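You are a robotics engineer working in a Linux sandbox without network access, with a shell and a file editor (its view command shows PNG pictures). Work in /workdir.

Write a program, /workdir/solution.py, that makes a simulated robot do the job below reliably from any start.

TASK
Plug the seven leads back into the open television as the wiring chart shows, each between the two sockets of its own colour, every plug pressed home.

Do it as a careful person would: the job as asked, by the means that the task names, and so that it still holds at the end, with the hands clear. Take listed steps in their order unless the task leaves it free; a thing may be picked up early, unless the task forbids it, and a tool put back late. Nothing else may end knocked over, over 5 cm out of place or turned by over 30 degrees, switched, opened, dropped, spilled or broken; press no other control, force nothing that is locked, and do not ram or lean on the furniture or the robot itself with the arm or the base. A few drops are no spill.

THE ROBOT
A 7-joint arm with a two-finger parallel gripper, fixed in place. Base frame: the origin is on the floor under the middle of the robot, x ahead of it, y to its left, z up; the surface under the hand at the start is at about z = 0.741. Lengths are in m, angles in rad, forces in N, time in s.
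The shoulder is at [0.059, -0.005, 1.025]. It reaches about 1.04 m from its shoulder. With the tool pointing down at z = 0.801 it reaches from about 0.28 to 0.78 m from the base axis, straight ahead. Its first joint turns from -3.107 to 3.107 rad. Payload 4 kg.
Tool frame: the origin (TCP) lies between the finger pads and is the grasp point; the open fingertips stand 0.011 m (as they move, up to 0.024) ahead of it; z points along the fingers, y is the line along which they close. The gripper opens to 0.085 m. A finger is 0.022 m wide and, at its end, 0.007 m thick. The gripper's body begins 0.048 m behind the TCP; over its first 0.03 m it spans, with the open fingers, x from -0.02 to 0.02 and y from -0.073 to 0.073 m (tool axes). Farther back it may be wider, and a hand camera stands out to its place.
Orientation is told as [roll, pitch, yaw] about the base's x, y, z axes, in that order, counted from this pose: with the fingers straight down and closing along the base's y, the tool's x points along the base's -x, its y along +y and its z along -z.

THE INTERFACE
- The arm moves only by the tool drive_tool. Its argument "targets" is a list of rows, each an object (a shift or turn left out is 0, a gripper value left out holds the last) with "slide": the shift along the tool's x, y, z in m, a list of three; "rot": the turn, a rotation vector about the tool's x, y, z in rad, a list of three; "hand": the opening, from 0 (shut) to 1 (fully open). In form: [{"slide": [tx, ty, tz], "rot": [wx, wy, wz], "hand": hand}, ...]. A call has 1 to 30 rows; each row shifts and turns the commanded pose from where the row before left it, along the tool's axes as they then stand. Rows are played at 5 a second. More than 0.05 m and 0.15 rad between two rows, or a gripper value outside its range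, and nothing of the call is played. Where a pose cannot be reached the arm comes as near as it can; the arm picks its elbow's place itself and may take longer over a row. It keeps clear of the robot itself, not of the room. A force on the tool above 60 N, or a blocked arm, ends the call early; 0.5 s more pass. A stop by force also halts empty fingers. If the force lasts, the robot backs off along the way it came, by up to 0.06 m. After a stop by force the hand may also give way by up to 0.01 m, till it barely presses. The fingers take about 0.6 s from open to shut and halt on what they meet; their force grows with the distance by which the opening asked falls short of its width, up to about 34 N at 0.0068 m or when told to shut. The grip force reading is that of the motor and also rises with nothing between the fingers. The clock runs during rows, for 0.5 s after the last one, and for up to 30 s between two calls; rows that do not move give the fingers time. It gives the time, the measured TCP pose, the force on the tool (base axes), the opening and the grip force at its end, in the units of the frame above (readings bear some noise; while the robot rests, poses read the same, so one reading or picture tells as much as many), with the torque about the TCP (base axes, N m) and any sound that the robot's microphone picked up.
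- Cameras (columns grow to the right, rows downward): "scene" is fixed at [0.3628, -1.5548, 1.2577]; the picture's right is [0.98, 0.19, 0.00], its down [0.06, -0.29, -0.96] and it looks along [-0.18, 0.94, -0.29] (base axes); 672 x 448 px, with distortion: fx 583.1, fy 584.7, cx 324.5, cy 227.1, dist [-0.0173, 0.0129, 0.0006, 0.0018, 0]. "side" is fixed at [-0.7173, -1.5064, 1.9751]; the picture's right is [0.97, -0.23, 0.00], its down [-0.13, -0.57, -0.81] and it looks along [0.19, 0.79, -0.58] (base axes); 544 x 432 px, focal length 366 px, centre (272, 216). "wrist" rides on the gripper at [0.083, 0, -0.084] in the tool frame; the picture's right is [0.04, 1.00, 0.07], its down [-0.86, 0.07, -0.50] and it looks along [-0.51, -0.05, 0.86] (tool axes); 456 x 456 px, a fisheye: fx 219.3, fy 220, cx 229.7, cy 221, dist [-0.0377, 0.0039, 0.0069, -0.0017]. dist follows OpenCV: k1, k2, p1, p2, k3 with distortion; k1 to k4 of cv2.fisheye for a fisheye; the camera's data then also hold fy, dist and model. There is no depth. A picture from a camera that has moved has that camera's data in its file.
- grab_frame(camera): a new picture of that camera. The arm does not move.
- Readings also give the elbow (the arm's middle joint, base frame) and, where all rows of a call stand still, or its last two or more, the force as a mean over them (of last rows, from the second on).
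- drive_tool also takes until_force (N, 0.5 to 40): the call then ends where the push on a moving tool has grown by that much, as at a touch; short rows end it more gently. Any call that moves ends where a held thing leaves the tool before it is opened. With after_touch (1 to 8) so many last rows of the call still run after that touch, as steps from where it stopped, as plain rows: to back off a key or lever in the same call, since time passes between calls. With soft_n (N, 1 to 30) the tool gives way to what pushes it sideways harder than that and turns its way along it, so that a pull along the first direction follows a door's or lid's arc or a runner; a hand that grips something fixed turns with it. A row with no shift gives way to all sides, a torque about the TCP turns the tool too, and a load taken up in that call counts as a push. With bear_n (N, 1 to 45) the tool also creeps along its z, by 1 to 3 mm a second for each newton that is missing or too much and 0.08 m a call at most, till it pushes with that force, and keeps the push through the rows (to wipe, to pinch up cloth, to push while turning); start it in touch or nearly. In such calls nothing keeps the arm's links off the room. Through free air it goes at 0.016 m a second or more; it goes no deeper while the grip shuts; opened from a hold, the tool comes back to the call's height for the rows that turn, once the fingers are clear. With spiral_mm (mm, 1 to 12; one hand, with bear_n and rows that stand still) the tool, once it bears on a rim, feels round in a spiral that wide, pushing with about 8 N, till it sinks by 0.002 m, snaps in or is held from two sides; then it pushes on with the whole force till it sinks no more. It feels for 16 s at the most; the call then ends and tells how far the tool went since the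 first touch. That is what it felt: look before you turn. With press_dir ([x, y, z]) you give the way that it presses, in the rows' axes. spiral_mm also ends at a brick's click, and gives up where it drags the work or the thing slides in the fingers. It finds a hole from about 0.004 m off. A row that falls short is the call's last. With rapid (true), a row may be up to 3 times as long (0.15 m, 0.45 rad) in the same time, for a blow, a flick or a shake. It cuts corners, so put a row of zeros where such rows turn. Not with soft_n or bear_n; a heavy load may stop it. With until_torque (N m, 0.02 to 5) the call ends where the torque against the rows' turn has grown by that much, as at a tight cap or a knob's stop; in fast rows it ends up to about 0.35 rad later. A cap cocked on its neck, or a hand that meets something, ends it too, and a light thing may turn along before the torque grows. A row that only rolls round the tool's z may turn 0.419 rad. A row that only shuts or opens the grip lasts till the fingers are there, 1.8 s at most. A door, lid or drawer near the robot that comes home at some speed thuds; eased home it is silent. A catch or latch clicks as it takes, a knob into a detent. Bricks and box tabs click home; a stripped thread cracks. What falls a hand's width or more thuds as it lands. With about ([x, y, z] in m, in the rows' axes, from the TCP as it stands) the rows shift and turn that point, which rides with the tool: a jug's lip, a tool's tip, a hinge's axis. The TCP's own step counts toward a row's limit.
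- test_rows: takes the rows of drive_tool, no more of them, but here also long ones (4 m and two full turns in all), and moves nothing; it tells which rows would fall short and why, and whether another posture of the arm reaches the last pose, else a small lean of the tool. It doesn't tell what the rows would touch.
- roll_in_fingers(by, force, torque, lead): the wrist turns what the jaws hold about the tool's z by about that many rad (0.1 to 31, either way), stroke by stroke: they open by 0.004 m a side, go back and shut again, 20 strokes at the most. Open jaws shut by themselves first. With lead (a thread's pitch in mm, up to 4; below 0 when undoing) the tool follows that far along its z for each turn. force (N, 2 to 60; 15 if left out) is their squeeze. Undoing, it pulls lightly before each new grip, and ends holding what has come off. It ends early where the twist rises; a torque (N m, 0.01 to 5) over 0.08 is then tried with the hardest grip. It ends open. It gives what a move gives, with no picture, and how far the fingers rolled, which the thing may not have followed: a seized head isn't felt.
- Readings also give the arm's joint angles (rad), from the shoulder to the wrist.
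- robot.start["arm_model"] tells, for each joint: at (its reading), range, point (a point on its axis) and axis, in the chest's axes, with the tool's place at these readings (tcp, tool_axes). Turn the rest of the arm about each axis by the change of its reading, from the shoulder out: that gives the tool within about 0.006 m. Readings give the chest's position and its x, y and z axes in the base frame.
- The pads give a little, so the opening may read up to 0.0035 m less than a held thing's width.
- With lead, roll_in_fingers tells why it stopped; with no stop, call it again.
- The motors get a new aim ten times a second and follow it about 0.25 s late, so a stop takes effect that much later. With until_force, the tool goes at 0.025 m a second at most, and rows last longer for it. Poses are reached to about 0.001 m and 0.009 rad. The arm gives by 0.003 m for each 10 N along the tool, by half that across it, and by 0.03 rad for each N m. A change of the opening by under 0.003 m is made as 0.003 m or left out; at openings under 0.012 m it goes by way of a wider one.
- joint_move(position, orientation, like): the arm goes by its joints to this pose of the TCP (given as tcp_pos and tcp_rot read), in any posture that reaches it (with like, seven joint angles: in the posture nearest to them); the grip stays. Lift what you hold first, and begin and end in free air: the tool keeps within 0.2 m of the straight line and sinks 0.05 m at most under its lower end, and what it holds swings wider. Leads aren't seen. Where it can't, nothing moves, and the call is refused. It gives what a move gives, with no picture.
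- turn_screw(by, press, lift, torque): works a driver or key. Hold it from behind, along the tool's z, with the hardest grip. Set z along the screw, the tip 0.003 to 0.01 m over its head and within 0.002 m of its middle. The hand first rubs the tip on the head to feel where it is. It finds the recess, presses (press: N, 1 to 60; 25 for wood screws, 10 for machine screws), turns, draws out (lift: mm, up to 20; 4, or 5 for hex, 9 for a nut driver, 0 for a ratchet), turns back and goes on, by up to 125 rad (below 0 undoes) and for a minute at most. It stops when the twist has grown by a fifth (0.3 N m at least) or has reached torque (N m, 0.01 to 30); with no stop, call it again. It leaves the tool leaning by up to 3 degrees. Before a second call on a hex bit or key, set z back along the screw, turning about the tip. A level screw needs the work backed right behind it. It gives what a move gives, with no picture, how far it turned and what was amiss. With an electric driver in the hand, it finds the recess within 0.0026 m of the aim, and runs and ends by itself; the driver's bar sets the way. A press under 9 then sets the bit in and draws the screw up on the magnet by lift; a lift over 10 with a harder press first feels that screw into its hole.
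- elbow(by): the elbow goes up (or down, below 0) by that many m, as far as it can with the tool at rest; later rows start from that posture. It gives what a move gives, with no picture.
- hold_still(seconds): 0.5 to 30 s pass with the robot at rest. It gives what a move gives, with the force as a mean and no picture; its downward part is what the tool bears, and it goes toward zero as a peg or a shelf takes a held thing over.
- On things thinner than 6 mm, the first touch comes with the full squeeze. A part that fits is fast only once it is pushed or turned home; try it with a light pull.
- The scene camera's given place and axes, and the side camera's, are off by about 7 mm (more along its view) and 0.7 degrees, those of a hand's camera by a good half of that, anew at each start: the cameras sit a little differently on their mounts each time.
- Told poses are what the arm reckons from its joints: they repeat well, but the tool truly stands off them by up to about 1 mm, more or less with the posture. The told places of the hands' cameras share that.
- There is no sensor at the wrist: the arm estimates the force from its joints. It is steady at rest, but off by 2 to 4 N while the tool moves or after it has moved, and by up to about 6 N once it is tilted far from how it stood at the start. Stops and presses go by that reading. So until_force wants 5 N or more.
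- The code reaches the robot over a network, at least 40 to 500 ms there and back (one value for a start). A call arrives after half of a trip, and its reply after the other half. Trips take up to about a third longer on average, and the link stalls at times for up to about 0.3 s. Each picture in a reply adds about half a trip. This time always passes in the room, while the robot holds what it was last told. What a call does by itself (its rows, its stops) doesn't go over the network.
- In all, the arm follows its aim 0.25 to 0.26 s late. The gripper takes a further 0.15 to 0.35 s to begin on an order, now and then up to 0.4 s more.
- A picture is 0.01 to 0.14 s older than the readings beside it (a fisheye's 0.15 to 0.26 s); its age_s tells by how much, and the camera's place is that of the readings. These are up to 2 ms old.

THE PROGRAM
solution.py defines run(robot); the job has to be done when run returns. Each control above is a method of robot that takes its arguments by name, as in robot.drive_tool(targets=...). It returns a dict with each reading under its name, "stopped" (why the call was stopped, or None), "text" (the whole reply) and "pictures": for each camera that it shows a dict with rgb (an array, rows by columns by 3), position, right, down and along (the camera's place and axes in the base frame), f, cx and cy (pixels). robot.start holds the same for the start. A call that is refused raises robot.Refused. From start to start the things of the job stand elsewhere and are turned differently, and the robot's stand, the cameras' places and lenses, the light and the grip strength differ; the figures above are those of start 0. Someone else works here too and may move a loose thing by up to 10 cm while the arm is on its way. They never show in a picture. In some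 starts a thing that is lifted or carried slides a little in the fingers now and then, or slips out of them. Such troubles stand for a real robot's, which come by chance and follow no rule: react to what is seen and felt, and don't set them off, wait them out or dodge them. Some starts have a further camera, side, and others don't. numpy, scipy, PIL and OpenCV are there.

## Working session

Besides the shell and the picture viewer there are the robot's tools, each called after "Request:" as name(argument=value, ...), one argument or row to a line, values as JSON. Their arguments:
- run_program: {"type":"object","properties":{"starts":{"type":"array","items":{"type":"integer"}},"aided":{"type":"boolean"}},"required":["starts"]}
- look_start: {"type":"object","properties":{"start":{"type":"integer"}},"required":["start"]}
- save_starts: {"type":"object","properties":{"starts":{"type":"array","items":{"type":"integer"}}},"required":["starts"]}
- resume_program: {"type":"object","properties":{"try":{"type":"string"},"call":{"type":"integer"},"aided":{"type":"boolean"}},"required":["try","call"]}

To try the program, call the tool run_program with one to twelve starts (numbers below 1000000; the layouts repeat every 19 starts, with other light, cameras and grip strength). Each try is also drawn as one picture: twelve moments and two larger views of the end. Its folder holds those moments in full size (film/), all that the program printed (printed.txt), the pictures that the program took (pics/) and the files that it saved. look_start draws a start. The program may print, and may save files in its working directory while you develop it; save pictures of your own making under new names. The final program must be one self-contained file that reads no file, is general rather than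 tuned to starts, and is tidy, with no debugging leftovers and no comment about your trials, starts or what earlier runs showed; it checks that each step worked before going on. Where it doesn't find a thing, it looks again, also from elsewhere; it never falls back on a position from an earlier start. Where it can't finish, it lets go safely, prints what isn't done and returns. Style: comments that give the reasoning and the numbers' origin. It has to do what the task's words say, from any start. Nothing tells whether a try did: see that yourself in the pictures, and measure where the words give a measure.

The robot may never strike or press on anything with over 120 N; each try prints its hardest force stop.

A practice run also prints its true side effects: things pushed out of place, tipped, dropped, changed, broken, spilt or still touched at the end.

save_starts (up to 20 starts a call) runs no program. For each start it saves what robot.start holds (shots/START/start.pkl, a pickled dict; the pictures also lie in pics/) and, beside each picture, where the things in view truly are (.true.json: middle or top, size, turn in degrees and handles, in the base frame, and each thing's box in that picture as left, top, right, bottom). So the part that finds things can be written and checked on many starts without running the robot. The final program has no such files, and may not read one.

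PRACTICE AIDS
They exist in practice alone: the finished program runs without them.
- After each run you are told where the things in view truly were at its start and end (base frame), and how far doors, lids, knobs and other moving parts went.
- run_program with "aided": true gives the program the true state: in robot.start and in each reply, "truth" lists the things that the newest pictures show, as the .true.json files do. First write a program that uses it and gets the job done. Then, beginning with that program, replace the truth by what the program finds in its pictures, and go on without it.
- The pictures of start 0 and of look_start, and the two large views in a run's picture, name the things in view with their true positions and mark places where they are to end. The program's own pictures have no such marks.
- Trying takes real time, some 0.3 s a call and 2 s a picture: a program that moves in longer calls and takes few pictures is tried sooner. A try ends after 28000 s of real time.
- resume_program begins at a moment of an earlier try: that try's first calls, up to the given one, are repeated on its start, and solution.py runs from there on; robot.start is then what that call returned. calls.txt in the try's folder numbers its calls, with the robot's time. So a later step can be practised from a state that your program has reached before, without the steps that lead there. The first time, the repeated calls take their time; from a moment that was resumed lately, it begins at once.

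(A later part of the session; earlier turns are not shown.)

```bash
cd /workdir && cat src/p5_plan.py
```

```text
# ---------------------------------------------------------------------------
# Planning
# ---------------------------------------------------------------------------

# Heights over the sockets: the empty hand travels over the finished leads, and a carried lead's
# free plug clears the seated plugs.
TRAVEL_HEIGHT, CARRY_HEIGHT = 0.17, 0.25
# A finished lead arches this high over its plugs: a 0.22 m cord across about 0.1 m.
ARCH_HEIGHT = 0.08
# A plug is brought to a stand this far over the place where it is to go.
HOVER = 0.03


def arch(a, b, bulge):
    angle = np.linspace(0, np.pi, 13)[:, None]
    return a + (b - a) * (1 - np.cos(angle)) / 2 + bulge * np.sin(angle)


def passing(a, b, points):
    """Seen from above, how far the line from a to b passes from some points."""
    offsets = np.linspace(a, b, 30)[:, None] - points
    return np.linalg.norm(offsets[..., :2], axis=-1).min(initial=1)


def upright(R):
    return shortest_turn(R[:, 2], -UP) @ R


def lean_of(pose):
    """The level direction in which the hand leans, fading out under 20 degrees of lean."""
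    across = unit(np.cross(UP, pose.R[:, 1]))
    return np.clip(-3 * pose.R[:, 2] @ across, -1, 1) * across


def eased(pose):
    """The hand turned as suits the wrist up high: pointing down, and outward when far out."""
    tilt = np.clip(2.5 * (np.hypot(*pose.p[:2]) - 0.55), 0, 0.7)
    z = np.sin(tilt) * heading(azimuth(pose.p)) - np.cos(tilt) * UP
    return Pose(pose.p, shortest_turn(-UP, z) @ upright(pose.R))


class Room:
    """What the hand and arm have to keep off: bench, television, chart, plugs and cords."""

    CELL, HALF = 2 * MM, np.array([0.5, 0.8])

    def __init__(self, tv, chart):
        self.chart = chart
        self.bench = tv     # where the television first lay, which tells where the bench ends
        self.hull = np.vstack([box_surface(*box, 0.03) for box in hand_boxes(0.04)])
        self.lay_tv(tv)

    def lay_tv(self, tv):
        self.tv, self.bare = tv, np.float32(ground_height(plane_grid(*self.HALF, self.CELL), tv))
        self.furnish([])

    def furnish(self, leads, in_hand=None, without=()):
        """Puts in the leads, but not the cord of the one in hand, nor the plugs 'without'."""
        heights, cords, strewn = self.bare.copy(), [np.zeros((0, 3))], [np.zeros((0, 3))]
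        for lead in leads:
            plugs = [self.tv.inverse() * plug for plug in lead.loose if plug not in without]
            if lead.done:
                cords.append(arch(*(SOCKETS[lead.sockets] + 0.03 * UP), ARCH_HEIGHT * UP))
            elif lead.cord and lead is not in_hand:
                (cords if lead.seated else strewn).append(self.tv.into(lead.cord.points))
            elif lead.seated and plugs and lead is not in_hand:
                # With one end loose the arch is lower, and may have fallen to either side.
                a, b = SOCKETS[lead.seated[0]] + 0.045 * UP, plugs[0].out((-0.03, 0, 0))
                aside = 0.03 * unit(np.cross(b - a, UP))
                cords += [arch(a, b, 0.04 * UP + k * aside) for k in (-1, 0, 1)]
            # A seated plug stands 20 mm high; its boot and the stiff end of the cord add 10.
            plugs += [Pose(SOCKETS[k] + 0.02 * UP, attitude(0, np.pi / 2)) for k in lead.seated]
            for plug in plugs:
                corners = plug.out(CORNERS * BODY_HALF)
                outline = cv2.convexHull(np.round(self._cells(corners)).astype(np.int32))
                cv2.fillConvexPoly(heights, outline, float(corners[:, 2].max()))
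        for points in map(finely, strewn[1:]):
            # Pads may graze a cord on the ground, as long as they do not get it between them.
            cells = self._index(points)
            tops = np.maximum(points[:, 2] - 2 * MM, self.bare[cells] + 3 * MM)
            np.maximum.at(heights, cells, tops)
        self.heights = cv2.dilate(np.maximum(heights, self.bare), np.ones((3, 3)))
        self.arches, self.strewn = self.tv.out(np.vstack(cords)), self.tv.out(np.vstack(strewn))

    def _cells(self, local):
        return ((local[..., :2] + self.HALF) / self.CELL)[..., ::-1]

    def _index(self, local):
        j, i = np.moveaxis(np.round(self._cells(local)).astype(int), -1, 0)
        return np.clip(i, 0, self.bare.shape[0] - 1), np.clip(j, 0, self.bare.shape[1] - 1)

    def air_under(self, points):
        local = self.tv.into(points)
        return local[..., 2] - self.heights[self._index(local)]

    def air_under_cord(self, points):
        """As air_under, but with no leads, and with no bench in front of the television."""
        local = self.tv.into(points)
        air = local[..., 2] - self.bare[self._index(local)]
        return np.where(self.bench.into(points)[..., 0] < -0.155, np.maximum(air, CORD_RADIUS), air)

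    def off_chart(self, points):
        """Distance to the wedge that the chart and its stand make, or to the wall behind it."""
        local = self.chart.into(points)
        behind = (points - self.chart.p) @ unit(self.chart.R[:, 0] * (1, 1, 0)) - 0.2
        wedge = np.max([local[..., 2], np.abs(local[..., 1]) - CHART_HALF_WIDTH,
                        local[..., 0] - CHART_HEIGHT, behind], 0)
        return np.minimum(wedge, 0.42 - self.tv.into(points)[..., 0])

    def arm_clearance(self, joints, tool):
        """For each posture, how far the links from elbow to hand (5 cm radius) keep off things."""
        elbow, wrist, flange = joints[:, 3], joints[:, 5], tool.out((0, 0, -0.2))
        points = np.stack([elbow + s * (wrist - elbow) for s in (0, 0.25, 0.5, 0.75, 1)]
                          + [(wrist + flange) / 2], 1)
        return np.minimum(self.air_under(points), self.off_chart(points)).min(1) - 0.06

    def hand_clearance(self, tool, opening):
        """How far the pads, and the rest of the hand, keep off things."""
        pads, rest = (tool.out(points) for points in hand_points(round(opening, 3)))
        return (self.air_under(pads).min(),
                min(self.air_under(rest).min(), self.off_chart(tool.out(self.hull)).min() - 0.008))

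    def passable(self, path):
        """Whether the hand stays off the chart all along a path."""
        points = np.array([pose.out(self.hull) for pose in in_steps(path, 0.03, 0.2)])
        return self.off_chart(points).min() > 0.01

    def brushing(self, path):
        """The share of an arch by which the hand presses into finished leads along a path."""
        boxes = hand_boxes(0.03) + np.array([-0.008, 0.008])[:, None]
        touched = np.zeros(len(self.arches), bool)
        for pose in in_steps(path, 0.02, 0.2):
            local = pose.into(self.arches)[:, None]
            touched |= ((local > boxes[:, 0]) & (local < boxes[:, 1])).all(-1).any(-1)
        return touched.sum() / 13

    def raised(self, pose):
        lowest = self.tv.into(pose.out(self.hull))[:, 2].min()
        return pose.shifted(max(TRAVEL_HEIGHT - lowest, 0) * UP)

    def above(self, pose):
        """The pose at travelling height from which the hand comes down to this one."""
        top = self.raised(eased(pose))
        for _ in range(10):
            if self.off_chart(top.out(self.hull)).min() < 0.03:
                top = top.shifted(-0.02 * self.tv.R[:, 0])
        return top

    def way(self, a, b):
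        """From a to b: straight where that is well clear of everything, else over the top."""
        points = np.array([pose.out(self.hull) for pose in in_steps([a, b], 0.03, 0.2)])
        distance, angle = a.gap(b)
        if distance < 0.25 and angle < 0.8 and self.air_under(points).min() > 0.02 \
                and not self.brushing([a, b]):
            return [b]
        return [self.above(a), self.above(b), b]


@functools.lru_cache(maxsize=None)
def hand_points(opening):
    boxes = hand_boxes(opening)
    return (np.vstack([box_surface(*box, 0.004) for box in boxes[:2]]),
            np.vstack([box_surface(*box, 0.01) for box in boxes[2:]]))


# The hand's pose for taking a plug, the pose of what it then holds in the tool frame, the width
# that the pads close on, how far they open for it, and how far behind the plug they take the cord.
Grasp = collections.namedtuple('Grasp', 'cost plug tool held width opening tail', defaults=[0])


def opening_for(tool, width, room):
    """The wider of two openings with which the hand fits round a plug or a cord, or None.

    A plug may roll as the hand comes down, so both leave room for its 22 mm diagonal.
    """
    if room.hand_clearance(tool, width)[0] > 0.5 * MM:
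        for opening in (0.034, 0.027) if width > 0.01 else (0.024, 0.016):
            pads, rest = room.hand_clearance(tool, opening)
            if pads > 0.5 * MM and rest > 0.005:
                return opening
    return None


def hand_behind(plug, face, width, camera, slant, skew, swivel, rise):
    """The hand's pose on a plug: slanted against its axis toward a face, skewed about that axis,
    swivelled to the side, and with the middle of the fingertips 'rise' over the axis.
    """
    up = turn(skew * plug.R[:, 0]) @ face
    along = turn(swivel * up) @ plug.R[:, 0]
    z = np.cos(slant) * along - np.sin(slant) * up
    x = camera * (np.sin(slant) * along + np.cos(slant) * up)
    # The leading corner of a pad (11 mm from its middle) stays 2.5 mm short of the body's
    # front, which comes to rest on the socket.
    end = plug.p + (BODY_HALF[0] - 0.0025 - 0.011 * np.sin(slant)) * along + rise * up
    return Pose(end - fingertip(width) * z, np.array([x, np.cross(z, x), z]).T)


def grasps(plug, room, spans):
    """Ways to take a plug from behind, by either pair of its faces, fit for plugging it in.

    The hand slants against the plug's axis: enough to keep its back off the ground now, and as
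    little as may be, since it leans by as much over the socket. Up to 48 degrees the camera has
    room under it there; for a steeper slant the camera has to be on the side of the cord.
    """
    along = plug.R[:, 0]
    level = unit(UP - along[2] * along)
    for closing, side, (camera, least, most) in itertools.product(
            (1, 2), (1, -1), ((1, 18, 33), (1, 36, 48), (-1, 45, 66))):
        face, width = side * plug.R[:, 3 - closing], 2 * BODY_HALF[closing]
        roll = np.arctan2(np.cross(face, level) @ along, face @ level)
        if abs(roll) > np.radians(65) and along[2] > -0.8:
            continue
        # The closing pads turn a plug flat, most readily onto its broad faces, so the hand need
        # not roll fully. The lower they reach past its axis, the less it can pivot between them.
        play = 0.25 if closing == 1 else 0.5
        skews = {np.clip(roll, -limit, limit) for limit in np.linspace(0, play, 4)}
        options = sorted(
            ((slant / 0.52) ** 2 + 2 * (skew / play) ** 2 + (swivel / 0.18) ** 2,
             slant, skew, swivel)
            for slant in np.radians(range(least, most + 1, 3))
            for skew in skews for swivel in (0, 0.24, -0.24))
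        best = None
        for cost, slant, skew, swivel in options:
            for rise in np.arange(np.floor(11 * np.cos(slant) - 1.5), -2.5, -1) * MM:
                tool = hand_behind(plug, face, width, camera, slant, skew, swivel, rise)
                promising = (best is None or cost < best.cost) and spans(tool)
                opening = promising and opening_for(tool, width, room)
                if not opening:
                    break
                total = cost + (rise / 0.006 + np.sin(slant) / 2) ** 2 + 1.0 * (opening < 0.03)
                if best is None or total < best.cost:
                    held = squared_up(tool.inverse() * plug, closing)
                    best = Grasp(total, plug, tool, held, width, opening)
        if best:
            yield best


def hand_over(place, yaw, tilt, width, dip):
    """The hand's pose from above, with the fingertips 'dip' under a place."""
    hand = eased(Pose(place, tool_axes((0, 0, yaw)))).nudged([0, 0, 0, 0, tilt, 0])
    return hand.shifted(-dip * UP - fingertip(width) * hand.R[:, 2])


def hauls(plug, room):
    """Ways to take a plug from above, only to lay it somewhere better."""
    options = sorted(
        (150 * ahead + (swivel / 0.35) ** 2 * (1 + min(plug.R[2, 0], 0)) + abs(tilt)
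         + 500 * (0.005 - dip), ahead, swivel, tilt, dip)
        for ahead, swivel, tilt, dip in itertools.product(
            (0, 0.005, 0.01), (0, 0.3, -0.3, 0.6, -0.6), (0, 0.35, -0.35), (0.005, 0.003, 0.001)))
    width = 2 * BODY_HALF[2]
    for flip in (0, np.pi):
        for cost, ahead, swivel, tilt, dip in options:
            yaw = azimuth(plug.R[:, 0]) + swivel + flip
            tool = hand_over(plug.out((ahead, 0, 0)), yaw, tilt, width, dip)
            opening = opening_for(tool, width, room)
            if opening:
                yield Grasp(cost, plug, tool, tool.inverse() * plug, width, opening)
                break


def pinches(plug, cord, room):
    """Ways to take the cord behind a plug that is hidden, or that the hand cannot get at."""
    ends = np.linalg.norm(cord.points[[0, -1]] - plug.p, axis=1)
    points, evidence = (values[::1 if ends[0] < ends[1] else -1] for values in cord)
    width = 2 * CORD_RADIUS
    for k, flip in itertools.product((2, 3, 4, 6, 8, 10, 12), (0, np.pi)):
        spot, air = pointing(points[k], points[k - 1] - points[k + 1]), room.air_under(points[k])
        if abs(air) < 0.006:        # within the trace's error of the ground
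            spot = spot.shifted((CORD_RADIUS - air) * UP)
        cost = 0.5 + 0.25 * k + 8 * spot.R[2, 0] ** 4 + 10 * max(0.3 - evidence[k], 0)
        for dip, tilt in itertools.product((0.008, 0.004, 0.001), (0, 0.35, -0.35)):
            tool = hand_over(spot.p, azimuth(spot.R[:, 0]) + flip, tilt, width, dip)
            opening = opening_for(tool, width, room)
            # A finished lead must not get between the pads as well.
            if opening and np.linalg.norm(room.arches - tool.p, axis=1).min(initial=1) > 0.025:
                yield Grasp(cost + abs(tilt), plug, tool, tool.inverse() * spot, width, opening,
                            k * LINK + BOOT_LENGTH + BODY_HALF[0])
                break


def seat(tv, socket, flip):
    """A plug's pose when it is home; it fits either way round."""
    return tv * Pose(SOCKETS[socket] + BODY_HALF[0] * UP, attitude(flip * np.pi, np.pi / 2))


def both_ways(angle):
    """A turn the short way round and the long."""
    short = wrap(angle)
    return short, short - np.copysign(2 * np.pi, short)


def awkwardness(lying, room):
    """How badly a place suits a loose plug. It should be even, on the bench (which may end 2 cm
    in front of the television), in easy reach and away from the chart.
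    """
    patch = lying.p + plane_grid(0.03, 0.03, 0.005) @ turn(azimuth(lying.R[:, 0]) * UP).T
    air = room.air_under(patch)
    return (6 * np.mean(air < air.max() - 0.005) + 1.0 * (np.ptp(air) > 0.005)
            + 150 * max(-0.095 - room.bench.into(lying.p)[0], 0)
            + 20 * max(abs(np.hypot(*lying.p[:2]) - 0.53) - 0.15, 0)
< truncated lines 302-348 >
...d is anchored in the first socket.

    Yields the cost, the pose to lay it in and the pose that it comes to rest in. The arch falls
    back to the side that it lies on now, and turns the plug as before.
    """
    anchor = room.tv.out(SOCKETS[first])
    askew = turn(np.clip(wrap(azimuth(plug.R[:, 0]) - azimuth(plug.p - anchor)), -0.55, 0.55) * UP)
    for angle in np.radians(range(0, 360, 12)):
        way = Pose(anchor, turn(angle * UP))
        edge, lying = settled(way, 0, room)
        place = way.nudged([length - 0.015, 0, 0, 0, 0, 0])
        if edge > length - 0.045:       # the cord does not reach down to the bench
            place = way.nudged([0.16, 0, 0, 0, 0, 0])
            lying = put_on_ground(place.nudged([0, 0, 0, 0, 0.3, 0]), room)
        cost = max(awkwardness(place, room), awkwardness(lying, room))
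        cost += 100 * max(0.04 - passing(anchor, place.p, room.arches), 0)
        yield cost + 3.0 * (lying.gap(plug)[0] < 0.025), place, Pose(lying.p, askew @ lying.R)


def berths(near, room):
    """(cost, pose): where a free lead can be laid out beside the television, by one plug."""
    for (x, yaw), y, side in itertools.product(((0.16, 0), (0.2, 0), (-0.06, np.pi)),
                                               np.arange(0.27, 0.42, 0.02), (1, -1)):
        lying = room.bench * Pose((x, side * y, BENCH_Z + BODY_HALF[2]), turn(yaw * UP))
        ends = lying.out([(0.03, 0, 0), (-0.28, 0, 0)])
        free = min(passing(*ends, room.strewn), np.abs(room.tv.into(ends)[:, 1]).min() - TV_HALF[1])
        yield (5 * np.linalg.norm(lying.p - near) + 120 * max(0.04 - free, 0)
               + awkwardness(lying, room)), lying


def pinning_corner(lead, tv):
    """The corner of the television that rests on a lead's cord, or None."""
    if tilted(tv) and len(lead.loose) == 2:
        line = tv.into(np.linspace(lead.loose[0].p, lead.loose[1].p, 30))
        raised = line[:, :2] @ tv.R[2, :2] > 0
        under = raised & (np.abs(line[:, :2]) < TV_HALF + 0.01).all(1) & (line[:, 2].max() < -0.02)
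        if under.any():
            return tv.out(np.copysign((*TV_HALF, BENCH_Z), line[under].mean(0)))
    return None


def holding(held, place, R):
    """The hand's pose that has the held plug at a place."""
    return Pose(place - R @ held.p, R)


def free_route(start, held, home, room, trail, corner, landing, yaw):
    """The hand's way with a lead whose other plug lies at 'trail' and is to land at 'landing'.

    Returns three stretches: lifting the lead, swinging it over and laying it down.
    """
    def aloft(place, height, share):
        place = place + (height - room.tv.into(place)[2]) * UP
        return holding(held, place, eased(Pose(place, turn(share * yaw * UP) @ start.R)).R)

    # Rising toward the lead's other end peels it off the bench instead of dragging it about.
    plug = (start * held).p
    top = plug + 0.45 * (trail - plug)
    top[:2] = unit(top[:2]) * np.clip(np.hypot(*top[:2]), 0.3, 0.75)
    lift = [start.shifted(0.02 * UP)]
    if corner is not None:
        # A level pull would drag the television along. Drawn up over the corner that rests on it,
        # the cord takes the corner's weight and slips off it.
        top = corner + 0.06 * unit((corner - room.tv.p) * (1, 1, 0))
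        lift.append(aloft(corner + 0.3 * (plug - corner), 0.05, 0))
    lift.append(aloft(top, CARRY_HEIGHT, 0))
    # The stiff cord loops out behind a plug: its far tip hangs 0.06 m back and 0.2 m down.
    end = home * held.inverse()
    touch = landing + 0.06 * unit((upright(end.R) @ held.R[:, 0]) * (1, 1, 0)) + 0.2 * UP
    swing = [aloft(top + s * (touch - top), CARRY_HEIGHT, s) for s in (0.25, 0.5, 0.75, 1)]
    swing.append(aloft(touch, room.tv.into(touch)[2], 1))
    # Coming down early leaves the free plug where it landed; the level end draws the cord straight.
    over = home.p + HOVER * UP
    low = over + 0.3 * (landing - over) * (1, 1, 0) + 0.03 * UP
    lay = [holding(held, low, swing[-1].toward(end, 0.7).R), holding(held, over, end.R)]
    return lift, swing, lay


def tethered_route(start, held, home, anchor, orbit, yaw, tail):
    """The hand's way with a plug on its cord round the seated one, in the same three stretches.

    On the way the plug comes within 0.12 m of it, so that the cord arches clear of the boards.
    A hand that holds the cord, with a tail hanging from it, comes closer in and goes higher.
    """
    end = home * held.inverse()
    plug, over = (start * held).p - anchor, home.p + HOVER * UP - anchor
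    close = np.array([0.12, 0.11 - 0.015 * abs(orbit)]) * (1 - tail / CORD_LENGTH)
    radii, high = (np.hypot(*plug[:2]), *close, np.hypot(*over[:2])), 0.075 + 0.25 * tail
    unturned = Pose(start.p, turn(-yaw * UP) @ end.R)
    route = []
    for s in np.linspace(0.125, 1, 8):
        radius = np.interp(s, (0, 0.3, 0.6, 1), radii)
        height = np.interp(s, (0, 0.25, 0.875, 1), (plug[2] + 0.025, high, high, over[2]))
        progress = np.interp(s, (0.15, 0.875), (0, 1))
        R = turn(progress * yaw * UP) @ start.toward(unturned, s).R
        place = anchor + radius * heading(azimuth(plug) + progress * orbit) + height * UP
        route.append(holding(held, place, R))
    return [start.shifted(0.02 * UP)], [], route


# A plug's way to the pose 'home': in a socket or, with no socket, on the ground. 'lying' is where
# the lead's other plug will then lie, if it is free; 'pinned' that the television is on the cord.
Plan = collections.namedtuple('Plan', 'cost grasp socket home lying route pinned')

# Costs only rank plans. They are scaled so that a slight drawback counts about 1, and a good plan
# comes to under 5. Laying a plug down elsewhere is priced above all sound ways of plugging it in.
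DETOUR = 12


def path_of(plan):
    """All the hand's way, from over the plug to its place and up again."""
    tool, end = plan.grasp.tool, plan.home * plan.grasp.held.inverse()
    route = sum(plan.route(tool, plan.grasp.held, plan.home), [])
    return [tool.shifted(0.06 * UP), tool] + route + [end, end.shifted(0.04 * UP)]


def far_end(plug):
    """Where the other plug of a straight lead lies."""
    return plug.nudged([-CORD_LENGTH - 0.028, 0, 0, 0, 0, np.pi])


class Planner:
    """Chooses how the next plug of one lead is taken and where it goes."""

    def __init__(self, arm, room, leads, lead, only_aside=False):
        self.arm, self.room, self.leads, self.lead = arm, room, leads, lead
        self.only_aside, self.drapes = only_aside, {}

    def routes(self, cost, grasp, socket, home, drape=None):
        """The plans that bring a grasped plug to a pose, one for each way of turning."""
        lead, tool, end = self.lead, grasp.tool, home * grasp.held.inverse()
        # A lead that lies across this one slides off where the lifted cord is steep, but is
        # carried along on the level stretch behind the held plug.
        cost += grasp.cost + sum(100 * max(0.13 - np.linalg.norm(place - tool.p), 0)
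                                 for place in lead.burdens)
        for yaw in both_ways(azimuth(upright(end.R)[:, 0]) - azimuth(upright(tool.R)[:, 0])):
            plan = Plan(cost + 0.2 * abs(yaw), grasp, socket, home, None, None, False)
            if lead.seated:
                anchor = self.room.tv.out(SOCKETS[lead.seated[0]])
                for orbit in both_ways(azimuth(home.p - anchor) - azimuth(tool.p - anchor)):
                    # An arch swung round is twisted by twice that angle, less the plug's turn.
                    twist = ((2 * orbit - yaw) / 4) ** 2 + 3 * max(abs(orbit) - np.pi, 0)
                    yield plan._replace(cost=plan.cost + twist, route=functools.partial(
                        tethered_route, anchor=anchor, orbit=orbit, yaw=yaw, tail=grasp.tail))
            else:
                others = [other.p for other in lead.loose if other is not grasp.plug]
                trail = others[0] if others else (tool * grasp.held).out((-CORD_LENGTH / 2, 0, 0))
                corner = pinning_corner(lead, self.room.tv)
                route = functools.partial(free_route, room=self.room, trail=trail, corner=corner,
                                          landing=drape.landing, yaw=yaw)
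                yield plan._replace(lying=drape.lying, route=route, pinned=corner is not None)

    def forecast(self, first, lying):
        """What it will cost to plug in the second plug from where it is to lie.

        Since that is only roughly known, it counts half.
        """
        later = copy.copy(self.lead)
        later.moved([lying])
        later.seated, later.misses = [first], 0
        leads = [later if lead is self.lead else lead for lead in self.leads]
        sequel = Planner(self.arm, copy.copy(self.room), leads, later).direct_plan()
        return 0.5 * (min(sequel.cost, DETOUR) if sequel else DETOUR) - 3

    def drape(self, first, fall):
        """The best way to lay the lead out from a first socket, the second plug's turn included."""
        if (first, fall) not in self.drapes:
            second = sum(self.lead.sockets) - first
            drape = min(drapes(first, second, fall, self.room), key=lambda way: way.cost)
            if drape.cost < DETOUR:
                drape = drape._replace(cost=drape.cost + self.forecast(first, drape.lying))
            self.drapes[first, fall] = drape
        return self.drapes[first, fall]

    def to_sockets(self, ways):
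        tv, free = self.room.tv, [k for k in self.lead.sockets if k not in self.lead.seated]
        for socket, grasp, flip in itertools.product(free, ways, (0, 1)):
            home = seat(tv, socket, flip)
            if self.lead.seated:
                yield from self.routes(0, grasp, socket, home)
                continue
            pointing = (home * grasp.held.inverse()).R[:, 2] @ tv.R[:, 0]
            falls = [fall for fall in (1, -1) if fall * pointing > -0.1]
            drape = max((self.drape(socket, fall) for fall in falls), key=lambda way: way.cost)
            yield from self.routes(drape.cost + len(falls) - 1, grasp, socket, home, drape)

    def laid(self, grasp, place):
        """The pose in which to let go of what is held, for the plug to lie at a place."""
        taken = grasp.tool * grasp.held if grasp.tail else grasp.plug
        _, pitch, roll = Rotation.from_matrix(taken.R).as_euler('ZYX')
        flatter = np.clip(pitch, 0, 0.3 if grasp.tail else 0.5)
        R = attitude(azimuth(place.R[:, 0]), np.clip(flatter, pitch - 0.6, pitch + 0.6), roll)
        home = put_on_ground(Pose(place.out((-0.9 * grasp.tail, 0, 0)), R), self.room)
        pads, rest = self.room.hand_clearance(home * grasp.held.inverse(), grasp.width + 0.01)
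        lacking = 0.002 - min(pads, rest - 0.003)       # the height that the opened hand needs
        return home.shifted(np.clip(lacking, 0.002 + 0.2 * grasp.tail, 0.04) * UP)

    def to_ground(self, ways):
        """Plans that lay a plug where it is easy to take."""
        lead, room, round_anchor = self.lead, self.room, []
        if ways and lead.seated:
            first = lead.seated[0]
            found = perches(ways[0].plug, first, lead.paint.length, room)
            for cost, place, lying in sorted(found, key=lambda perch: perch[0])[:12]:
                round_anchor.append((cost + self.forecast(first, lying), place))
        for grasp in ways:
            places = [(cost + 3.0 * (place.gap(grasp.plug)[0] < 0.04), place)
                      for cost, place in round_anchor or berths(grasp.tool.p, room)]
            for cost, place in sorted(places, key=lambda place: place[0])[:8]:
                drape = Drape(0, far_end(place).out((0.045, 0, 0)), far_end(place))
                home = self.laid(grasp, place)
                yield from self.routes(lead.detour + cost, grasp, None, home, drape)

    def choose(self, plans, margin_of):
        """The cheapest plan that the hand has room for and the arm can follow, or None."""
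        room, misses, best = self.room, self.lead.misses, None
        # What has failed is not simply done again: each miss blurs the costs some more.
        random = np.random.default_rng(misses)
        blur = collections.defaultdict(lambda: random.uniform(0, min(0.7 * misses, 4)))
        plans = [plan._replace(cost=plan.cost + blur[id(plan.grasp)] + blur[id(plan.home)])
                 for plan in plans]
        for plan in sorted(plans, key=lambda plan: plan.cost)[:300]:
            if best and plan.cost > best.cost - 0.1:
                break
            path = path_of(plan)
            if room.hand_clearance(path[-2], plan.grasp.width + 0.01)[1] < 0.003:
                continue
            cost = plan.cost + 2 * room.brushing(path)
            if (best is None or cost < best.cost) and room.passable(path):
                margin = margin_of(path)
                cost += 15 * max(0.2 - margin, 0)
                if margin > 0.04 and (best is None or cost < best.cost):
                    best = plan._replace(cost=cost)
        return best

    def firm_grasps(self):
        lead, ways = self.lead, []
        for plug in [] if lead.hidden else lead.loose:
            self.room.furnish(self.leads, lead, [plug])
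            ways += grasps(plug, self.room, self.arm.kinematics.spans)
        return self.in_reach(ways)

    def all_grasps(self):
        lead, ways = self.lead, []
        for plug in lead.loose:
            self.room.furnish(self.leads, lead)
            if lead.cord and pinning_corner(lead, self.room.tv) is None:
                ways += pinches(plug, lead.cord, self.room)
            self.room.furnish(self.leads, lead, [plug])
            ways += [] if lead.hidden else hauls(plug, self.room)
        return self.firm_grasps() + self.in_reach(ways)

    def in_reach(self, ways):
        self.room.furnish(self.leads, self.lead, self.lead.loose)
        return [way for way in ways if self.arm.postures_for([way.tool], self.room)]

    def best_margin(self, path):
        return max([-1] + [margin for margin, _ in self.arm.postures_for(path, self.room)])

    def direct_plan(self):
        return self.choose(self.to_sockets(self.firm_grasps()), self.best_margin)

    def plan(self):
        """The best plan for the empty hand, or None."""
        # Freeing a pinned lead shifts the sockets, which then have to be looked at anew.
        pinned = pinning_corner(self.lead, self.room.tv) is not None
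        direct = None if self.only_aside or pinned else self.direct_plan()
        if direct and direct.cost < self.lead.detour:
            return direct
        detour = self.choose(self.to_ground(self.all_grasps()), self.best_margin)
        return min(filter(None, (direct, detour)), key=lambda plan: plan.cost, default=None)

    def plan_on(self, plans):
        """The best of these plans for the hand that already holds the plug, or None."""
        return self.choose(plans, lambda path: self.arm.margin_from_here(path[2:], self.room))
```

```bash
cd /workdir && cat src/p6_job.py; cat t54.py t53.py; ls runs/027_start118
```

```text
# ---------------------------------------------------------------------------
# Looking round
# ---------------------------------------------------------------------------

# Socket tops over the floor, to a centimetre: the told bench height and the television's.
NOMINAL_HEIGHT = 0.741 - BENCH_Z
# Merits of a fit: it is worth a closer look, it is taken for a plug, it surely is one.
FAINT_MERIT, LEAST_MERIT, SURE_MERIT = -0.25, 0.0, 0.5


def viewpoint(target, distance, yaw, pitch):
    """The hand's pose that has a target a little above the picture's middle, clear of the pads."""
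    R = tool_axes((0, pitch, yaw))
    return Pose(target - R @ ((0.083, 0, -0.084) + distance * np.array([-0.2, 0, 0.98])), R)


class Lead:
    def __init__(self, name, sockets, paint):
        self.name, self.sockets, self.paint = name, sockets, paint
        self.seated = []        # the sockets that hold its plugs
        self.loose = []         # the poses of its other plugs, as far as they are known
        self.cord = None        # its cord, if that has been traced
        self.hidden = False     # whether a loose plug is only inferred from that
        self.burdens = []       # places where other leads lie across it
        self.mirages = []       # places that seemed to hold one of its plugs, but did not
        self.misses = 0         # how often it has had its turn since a plug last went in
        self.detour = DETOUR    # what laying it down elsewhere costs at present

    @property
    def done(self):
        return len(self.seated) == 2

    @property
    def course(self):
        """All known points of it, from plug to plug."""
        cord = self.cord.points if self.cord else []
        return np.reshape([*(plug.p for plug in self.loose), *cord], (-1, 3))

    def moved(self, loose=()):
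        """Forgets how it lay. With no guess at its loose plugs, they will be searched for."""
        self.loose, self.cord, self.hidden, self.burdens = list(loose), None, False, []


class Scout:
    """Keeps the picture of the room and the leads up to date, with the wrist's camera."""

    def __init__(self, arm):
        self.arm, self.room, self.leads = arm, None, []
        self.lookouts = []      # (view, the television's pose then) from the survey
        self.overview = None    # the latest view of all the television

    def look(self):
        view = self.arm.look()
        view.blank_chart(self.room.chart)
        return view

    def look_from(self, poses):
        self.room.furnish(self.leads)
        return [self.look() for pose in poses if self.arm.get_ready([pose], self.room)]

    def survey(self):
        """Finds the television, the chart and the leads, and calibrates the camera on the way."""
        arm = self.arm
        far = [View(arm.robot.start['pictures']['wrist'], arm.pose, arm.opening, arm.mount)]
        high = NOMINAL_HEIGHT + 0.28        # 5 cm over the chart, wherever that stands
        arm.grip(0.034)
        for x, y in ((0.4, -0.08), (0.4, -0.2), (0.4, 0.04), (0.32, -0.08), (0.5, -0.08),
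                     (0.36, 0.25), (0.36, -0.4), (0.4, -0.12)):
            arm.follow([arm.pose.shifted(max(high - arm.pose.p[2], 0) * UP)])
            pose = Pose((x, y, high), tool_axes((0, 0.2, np.pi)))
            if not arm.move_joints(pose, NEUTRAL):
                arm.follow([pose])
            far.append(arm.look())
            tv = find_tv(far[-4:], NOMINAL_HEIGHT)
            near = tv and self.views_all_round(tv)
            fit = near and calibrate(near, tv)
            if fit:
                break
        else:
            raise Setback('the television and its sockets are not to be made out')
        tv, arm.mount = fit
        wiring, bench = socket_colours(near, tv), bench_tint(near, tv)
        self.room = Room(tv, find_chart(far + near, tv, wiring) or self.room.chart)
        tints = {name: colour for name, (_, colour) in wiring.items()}
        self.leads = [Lead(name, pair, Paint(name, tints, bench))
                      for name, (pair, _) in wiring.items()]
        self.leads.sort(key=lambda lead: SOCKET_TURNS[lead.sockets].sum())
        self.lookouts, self.overview = [(view, tv) for view in near], near[0]
        DBGS('scene', tv=tv, chart=self.room.chart, mount=arm.mount, wiring=wiring, bench=bench)
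        for view in near:
            view.blank_chart(self.room.chart)
        self.search(near)

    def views_all_round(self, tv):
        """Pictures of the sockets with the wrist turned and tilted every way."""
        # Until the chart is found, it is taken to stand right behind the television.
        self.room = Room(tv, tv * Pose((0.15, 0, BENCH_Z), turn((0, -CHART_SLOPE, 0))))
        poses = [viewpoint(tv.out((0, y, 0)), distance, azimuth(tv.p) + quarters * np.pi / 2, pitch)
                 for y, distance, quarters, pitch in (
                     (0, 0.33, 2, 0.3), (-0.1, 0.27, 3, 0.4), (0.1, 0.27, 3, -0.1),
                     (0.1, 0.27, 2, 0.6), (-0.1, 0.27, 2, 0.6),
                     (-0.1, 0.27, 1, -0.1), (0.1, 0.27, 1, 0.4))]
        return [self.arm.look() for pose in poses
                if self.arm.get_ready([self.room.raised(pose)], self.room)]

    def bench_views(self, variant):
        """Pictures of the bench round the television; each variant looks from other sides."""
        yaw = np.pi + (0, 0.8, -0.8)[variant % 3]
        places = self.room.tv.out([(x, y, BENCH_Z) for x, y in (
            (0.15, 0.36), (-0.08, 0.36), (-0.08, -0.34), (0.15, -0.34))])
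        return self.look_from([self.room.raised(viewpoint(place, 0.3, azimuth(place) + yaw, 0.35))
                               for place in places])

    def tv_views(self, lookouts):
        return self.look_from([self.room.tv * tv.inverse() * view.tool for view, tv in lookouts])

    def close_views(self, plug, variant):
        """Pictures of a plug from three sides, as low as the hand may go."""
        room, choices = self.room, []
        room.furnish(self.leads)
        for rank, yaw in enumerate(np.roll([np.pi, 2.1, -2.1, 1.0, -1.0], -variant)):
            R, poses = tool_axes((0, 0, azimuth(plug.p) + yaw)), []
            # The fingers stay beside the plug, where they do not hide it.
            for shift in ((-0.04, 0.1, 0), (-0.15, 0, 0), (-0.04, -0.1, 0)):
                pose = eased(Pose(plug.p + R @ shift + 0.07 * UP, R))
                while room.air_under(pose.out(room.hull)).min() < 0.04 or room.brushing([pose] * 2):
                    pose = pose.shifted(0.01 * UP)
                if room.passable([pose] * 2) and len(self.arm.kinematics.postures(pose)) > 5:
                    poses.append(pose)
            nearness = sum(0.4 + plug.p[2] - pose.p[2] for pose in poses)
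            choices.append((nearness - 0.02 * rank, poses))
        return self.look_from(max(choices, key=lambda choice: choice[0])[1])

    def plug_near(self, views, lead, around, reach, least, hint=None):
        """The surest further loose plug of a lead that the views show, or None.

        Boards and sockets have the leads' colours too, so the 'hint' where its cord ends counts.
        """
        tv, best = self.room.tv, None
        anchors = tv.out(SOCKETS[lead.seated])
        known = [*(anchors + 0.015 * UP), *(plug.p for plug in lead.loose), *lead.mirages]
        places = [place for place in plug_candidates(views, lead.paint, tv, around, reach, known)
                  if (np.linalg.norm(anchors - place, axis=1) < lead.paint.length + 0.03).all()]
        for place in places[:7] + ([hint.p] if hint else []):
            odd = oddness(tv, place, anchors, lead.paint.length)
            merit, plug = fit_plug(views, lead.paint, odd, place)
            if hint:
                merit += 0.15 if hint.gap(plug)[0] < 0.035 else -0.35
            is_socket = np.linalg.norm(tv.out(SOCKETS - 0.005 * UP) - plug.p, axis=1).min() < 0.013
            is_known = any(np.linalg.norm(plug.p - p) < 0.02 for p in known)
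            if merit > least and not is_socket and not is_known:
                least, best = merit, self.at_rest(plug)
            if least > SURE_MERIT:
                break
        DBG('   found', lead.name, least, best and (tv.into(best.p) * 1e3).round(), hint and (tv.into(hint.p) * 1e3).round())
        return best

    def at_rest(self, plug):
        """Evens out the noise of a fit where the plug plainly lies flat on the ground."""
        flat = Pose(plug.p, turn(azimuth(plug.R[:, 0]) * UP))
        resting = put_on_ground(flat, self.room)
        if abs(plug.R[2, 2]) > np.cos(0.12) and flat.gap(resting)[0] < 3 * MM:
            return flat.toward(resting, 0.4)
        return plug

    def trace(self, lead, views):
        """Traces a lead's cord from its known plugs; from only one, says where the other is."""
        plugs = [seat(self.room.tv, k, 0) for k in lead.seated] + lead.loose[::-1]
        air_under = self.room.air_under_cord
        lead.cord = trace_cord(views, lead.paint, air_under, *plugs) if plugs else None
        return plug_ending(lead.cord) if len(plugs) == 1 else None

    def spot(self, lead, views):
        """Searches all the bench for a lead's loose plugs and its cord."""
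        middle = self.room.bench.out((0.08, 0, 0))
        for _ in range(2 - len(lead.seated)):
            hint = self.trace(lead, views)
            plug = self.plug_near(views, lead, middle, (0.35, 0.58), FAINT_MERIT, hint)
            if plug or lead.seated:
                lead.loose.append(plug or hint)
        self.trace(lead, views)

    def search(self, views=None):
        """Looks all round for the leads whose whereabouts are not known, if there are any."""
        lost = [lead for lead in self.leads if not lead.done and not lead.loose]
        if not lost:
            return
        views = views or self.tv_views(self.lookouts[:5])
        views = views + self.bench_views(max(lead.misses for lead in lost))
        for lead in lost:
            self.spot(lead, views)
        free = [lead for lead in self.leads if lead.cord and not lead.seated]
        for lead in free:
            # Where two cords cross, the upper one shows.
            crossings = [(other, overlap(other.cord.points, lead.cord.points, 1.5 * MM))
                         for other in free if other is not lead]
            lead.burdens = [
                points.mean(0) for other, points in crossings if len(points)
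                and showing(views, other.paint, points) > 0.5 * showing(views, lead.paint, points)]
        DBGS('search', n=len(views), leads={x.name: (list(x.seated), list(x.loose), x.cord and list(x.cord), list(x.burdens)) for x in self.leads})

    def stray(self):
        """A lead that lies loose on the television, where others would tie it in, or None."""
        for lead in self.leads:
            over_tv = (np.abs(self.room.tv.into(lead.course)[:, :2]) < TV_HALF - 0.01).all(1)
            if not lead.seated and lead.misses < 4 and over_tv.sum() > 2 \
                    and pinning_corner(lead, self.room.tv) is None:
                return lead
        return None

    def inspect(self, lead, plug):
        """Finds a plug, and its neighbours, anew from close by, since they may have been moved."""
        lead.loose.remove(plug)
        views, traced_in = [], [self.overview]
        for _ in range(2):
            views = self.close_views(plug, lead.misses)
            traced_in += views
            hint = self.trace(lead, traced_in) if lead.seated else None
            seen = self.plug_near(views, lead, plug.p, (0.11, 0.11), LEAST_MERIT, hint)
            DBGS('inspect', name=lead.name, n=len(views), guess=plug, found=[seen] if seen else [], seated=list(lead.seated), cord=lead.cord and list(lead.cord))
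            DBG('   seen', lead.name, len(views), [(self.room.tv.into(q.p) * 1e3).round(1) for q in [plug, seen] if q], seen and DBGypr(self.room.tv.inverse() * seen), seen and DBGT(lead.name, seen))
            if not seen and not hint:
                lead.mirages.append(plug.p)
                lead.moved()
                raise Setback('its plug is not where it was expected')
            expected, plug = plug, seen or hint
            if plug.gap(expected)[0] < (0.09 if seen else 0.04):
                break
        lead.loose.append(plug)
        lead.hidden = not seen
        self.trace(lead, traced_in)
        for other in self.leads:
            for near in [q for q in other.loose if other is not lead and q.gap(plug)[0] < 0.07]:
                other.loose.remove(near)
                other.loose.append(
                    self.plug_near(views, other, near.p, (0.06, 0.06), LEAST_MERIT) or near)
        return plug

    def follow_tv(self):
        """Checks from above that the television, which lies loose, is where it was."""
        for lookout in [self.lookouts[0]] * 3:
            views = self.tv_views([lookout])
            self.overview = views[0] if views else self.overview
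            shift = views and tv_shift(*lookout, views[0], self.room.tv)
            DBG('   tv shift', shift and shift.p * 1e3, shift and rotvec(shift.R)[2])
            # The arm's own reckoning is off by up to a millimetre.
            if not shift or np.abs(shift.out(SOCKETS) - SOCKETS).max() < 1.5 * MM:
                break
            self.room.tv = self.room.tv * shift

    def level_tv(self):
        """Notes that the television has come down flat, off the cord that it lay on."""
        tv = self.room.tv
        drop = np.abs(tv.R[2, :2]) @ TV_HALF
        self.room.lay_tv(Pose(tv.p - drop * UP, turn(azimuth(tv.R[:, 0]) * UP)))

    def check_sockets(self):
        """Looks whether a plug has come out again: its socket's slot then shows."""
        self.follow_tv()
        views = self.tv_views(self.lookouts)
        # An open slot matches its pattern by 0.8 or more, a seated plug's black boot by up to 0.68.
        slots = collections.Counter(
            k for view in views for k, _ in sight_slots(view, self.room.tv, 2 * MM, 0.75))
        DBGS('check', n=len(views), seated=[k for lead in self.leads for k in lead.seated])
        DBG('slots', dict(slots))
        for lead in self.leads:
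            if any(slots[k] >= 2 for k in lead.seated):
                lead.seated = [k for k in lead.seated if slots[k] < 2]
                lead.moved()


from t52 import *
run=sys.argv[1]; idx=eval(sys.argv[2])
F=sorted(glob.glob(f'runs/{run}/pics/*_wrist.png'),key=lambda f:int(os.path.basename(f).split('_')[0]))
V=jv(run,idx); calls=[l.split() for l in open(f'runs/{run}/calls.txt')]; G=[None]+[c for c in calls if c[-1]=='grab_frame']
for i,v in zip(idx,V): print(i,os.path.basename(F[i]),G[i][:2],v.tool.p.round(3),v.tool.R[:,2].round(2))
mont([lab(v.rgb,str(i)) for i,v in zip(idx,V)],int(sys.argv[3]),'v/m.png',float(sys.argv[4]))
from t52 import *
run=sys.argv[1]
F=sorted(glob.glob(f'runs/{run}/pics/*_wrist.png'),key=lambda f:int(os.path.basename(f).split('_')[0]))
V=jv(run,range(len(F))); tv0,m=calibrate(V[2:8],find_tv(V[:2],NOMINAL_HEIGHT)); tv=tv0
for i,v in enumerate(V):
    v.camera=v.told.nudged(m); g=v.tool.gap(V[2].tool)
    if g[0]<0.08 and g[1]<0.2:
        sh=tv_shift(V[2],tv0,v,tv0); print(i,os.path.basename(F[i]),sh and ((sh.p*1e3).round(1),np.degrees(rotvec(sh.R)[2]).round(2)))
calls.txt
film
film.png
log.pkl
pics
printed.txt
solution.py
```

View /workdir/runs/027_start118/film.png

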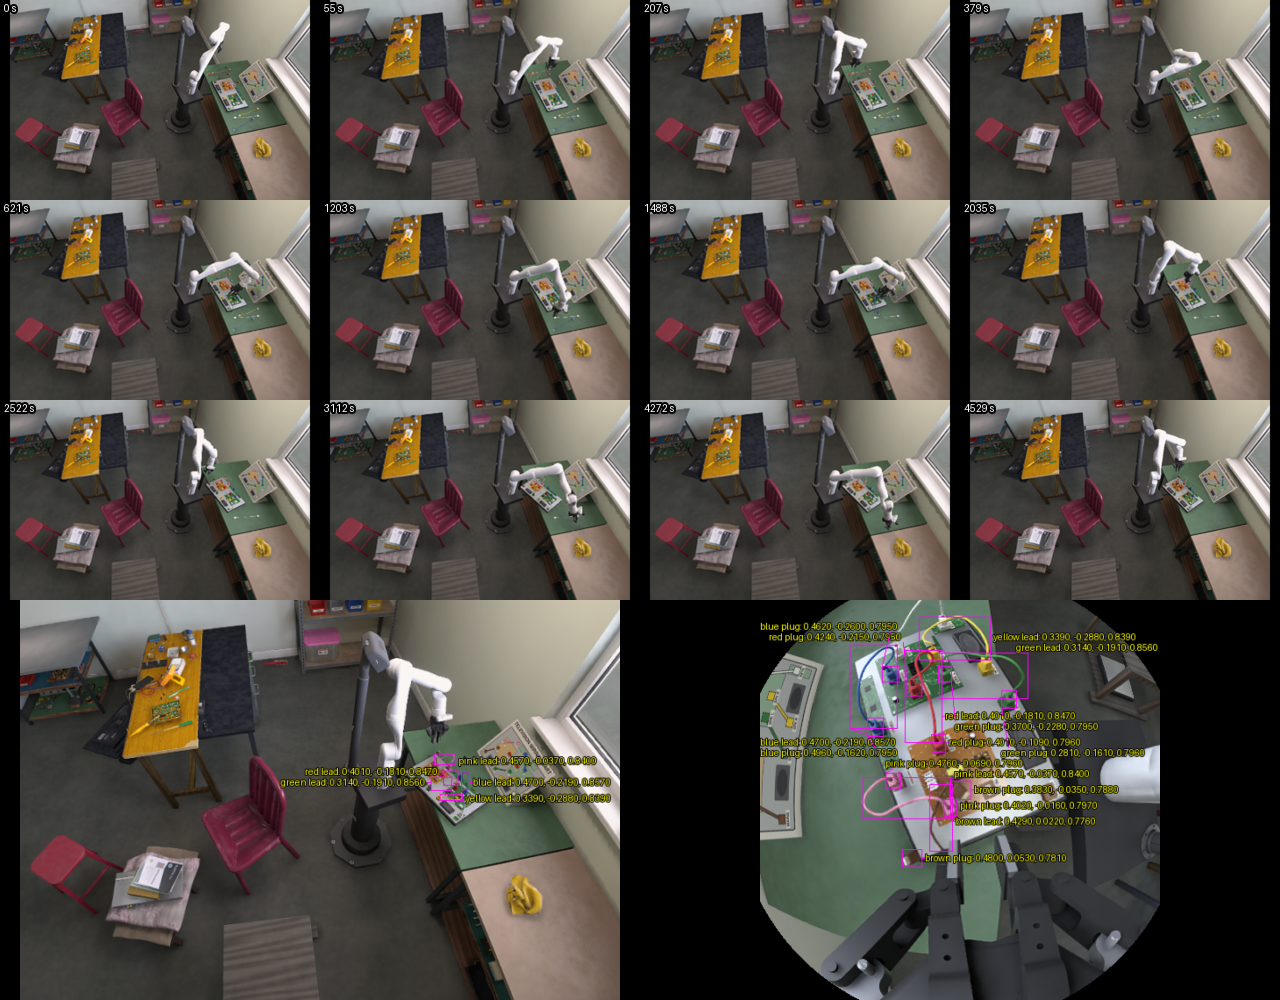

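```bash
cd /workdir && head -60 runs/027_start118/printed.txt | sed -E 's/ +/ /g' | cut -c1-330; ls runs | grep -E 'start(4|23|42|61|80|99)$'
```

```text
tv 0.0 [1, 12]
 posture 0.0308 8
 posture 0.0142 32
 posture 0.0087 32
cal [12, 11, 7, 11, 11, 9, 12] 0.16 [-3.14 -0.83 -7.94 1.54 9.22 8.57 -0.23 -1.54 8.72 1.79 2.99 13.7 ]
cal [12, 11, 8, 11, 12, 10, 12] 0.12 [-3.49 -0.84 -7.55 1.78 9.93 8.4 -0.35 -1.48 8.47 1.36 1. 15.55]
cal [12, 11, 8, 11, 12, 10, 12] 0.11 [-3.48 -0.72 -7.43 2.15 9.87 8.44 -0.35 -1.48 8.4 0.91 0.99 15.44]
cal [12, 11, 9, 11, 12, 11, 12] 0.12 [-3.48 -0.85 -7.48 1.66 9.76 8.61 -0.36 -1.5 8.33 1.23 1.95 15.3 ]
counts [9, 11, 11, 11, 12, 12, 13]
chart score 0.89 0.24 -0.1 [ 0.24 0.02 -0.04]
 fit 5 0.7 0.18 [685.21 175.44 751.57]
 found green 0.51 [176. 408. -38.] None
 fit 5 0.82 0.12 [427.78 211.2 749.63]
 found green 0.85 [-84. 412. -41.] [-81. 410. -40.]
 fit 5 1.02 0.43 [ 406.2 -496.68 762.83]
 found yellow 0.59 [ -18. -293. -27.] None
 fit 5 0.7 0.45 [ 423.41 -309.37 788. ]
 fit 5 0.67 0.55 [ 355.98 -240.26 791.26]
 fit 5 0.87 0.12 [ 650.77 -502.24 752.6 ]
 found yellow 0.89 [ 226. -268. -36.] [ 224. -268. -35.]
 fit 5 0.79 0.11 [639.11 60.82 752.58]
 found red 0.68 [144. 289. -36.] None
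 fit 5 0.77 0.0914 [392.73 140.91 749.96]
 found red 0.83 [-110. 338. -41.] [-107. 338. -39.]
 fit 5 0.86 0.15 [ 514.84 -584.61 754. ]
 found blue 0.72 [ 101. -367. -35.] None
 fit 5 0.86 0.13 [ 262.75 -611.49 754.82]
 found blue 0.88 [-146. -425. -35.] [-150. -423. -31.]
 fit 5 0.69 0.6 [527.46 -62.82 786.28]
 fit 5 0.69 0.45 [ 582.39 -134.69 782.76]
 fit 5 0.92 0.13 [699.67 121.27 751.46]
 found pink 0.79 [197. 356. -38.] None
 fit 5 0.69 0.6 [527.46 -62.82 786.28]
 fit 5 0.69 0.45 [ 582.39 -134.69 782.76]
 fit 5 0.99 0.11 [460.55 145.79 751.47]
 found pink 1.03 [-44. 351. -39.] [-39. 350. -34.]
 fit 5 0.88 0.11 [490.03 55.09 753.4 ]
 found brown 0.76 [ -3. 265. -36.] None
 fit 5 0.86 0.13 [677.69 -98.55 752.26]
 fit 5 0.39 0.42 [443.72 -96.32 782.08]
 fit 5 0.89 0.11 [490.01 55.09 753.33]
 fit 5 0.63 0.41 [384.72 -5.67 778.29]
 fit 5 0.37 0.46 [ 439.74 -146.4 785.5 ]
 fit 5 0.32 0.41 [ 445.82 -787.91 762.28]
 fit 5 0.36 0.49 [540.23 -83.23 786.54]
 found brown 0.38 [202. 136. -36.] [ 85. 299. -39.]
 fit 5 0.93 0.11 [ 593.78 -576.41 753.2 ]
 found white 0.82 [ 178. -349. -35.] None
 fit 5 0.82 0.46 [ 471.53 -365.34 786.79]
 fit 5 0.56 0.26 [ 412.23 -355.38 784.04]
 fit 5 1.04 0.0933 [ 345.4 -498.11 755.52]
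 found white 1.1 [ -78. -302. -34.] [ -82. -300. -32.]
== green 0 t 80.6 pic 12 call 44 real 506 cpu 94
 tv shift [-0.09 0.19 0. ] 0.0006
 fit 3 0.82 0.1 [489.2 55.84 753.94]
 found brown 0.72 [ -4. 265. -36.] None
 seen brown 3 [array([ -3.1, 264.7, -35.9]), array([ -4. , 265.3, -36.2])] [151 7 -1] TRUE-est [ 0.4 -0.6 0.6] tilt 81
 plan 15.41 plug [ -4 265] GROUND [-60 270] w 12 slant -83 g 1.0 tail 0 lean [-0. 0.] lying [188 270] yaw 0.51 orbit None
 near 0.02 0.13 [-0.16 1.01 0.02] [150 7 1] False [ 0.6 0.56 20.07] TRUE-est [-0.3 0.2 0.5] tilt 81
 near 0 0.13 [-0.31 0.2 0.01] [149 7 1] False [-0.25 0.55 0.17] TRUE-est [-0.7 0.2 0.4] tilt 81
007_start4
011_start4
012_start23
015_start23
016_start23
017_start23
020_start42
```

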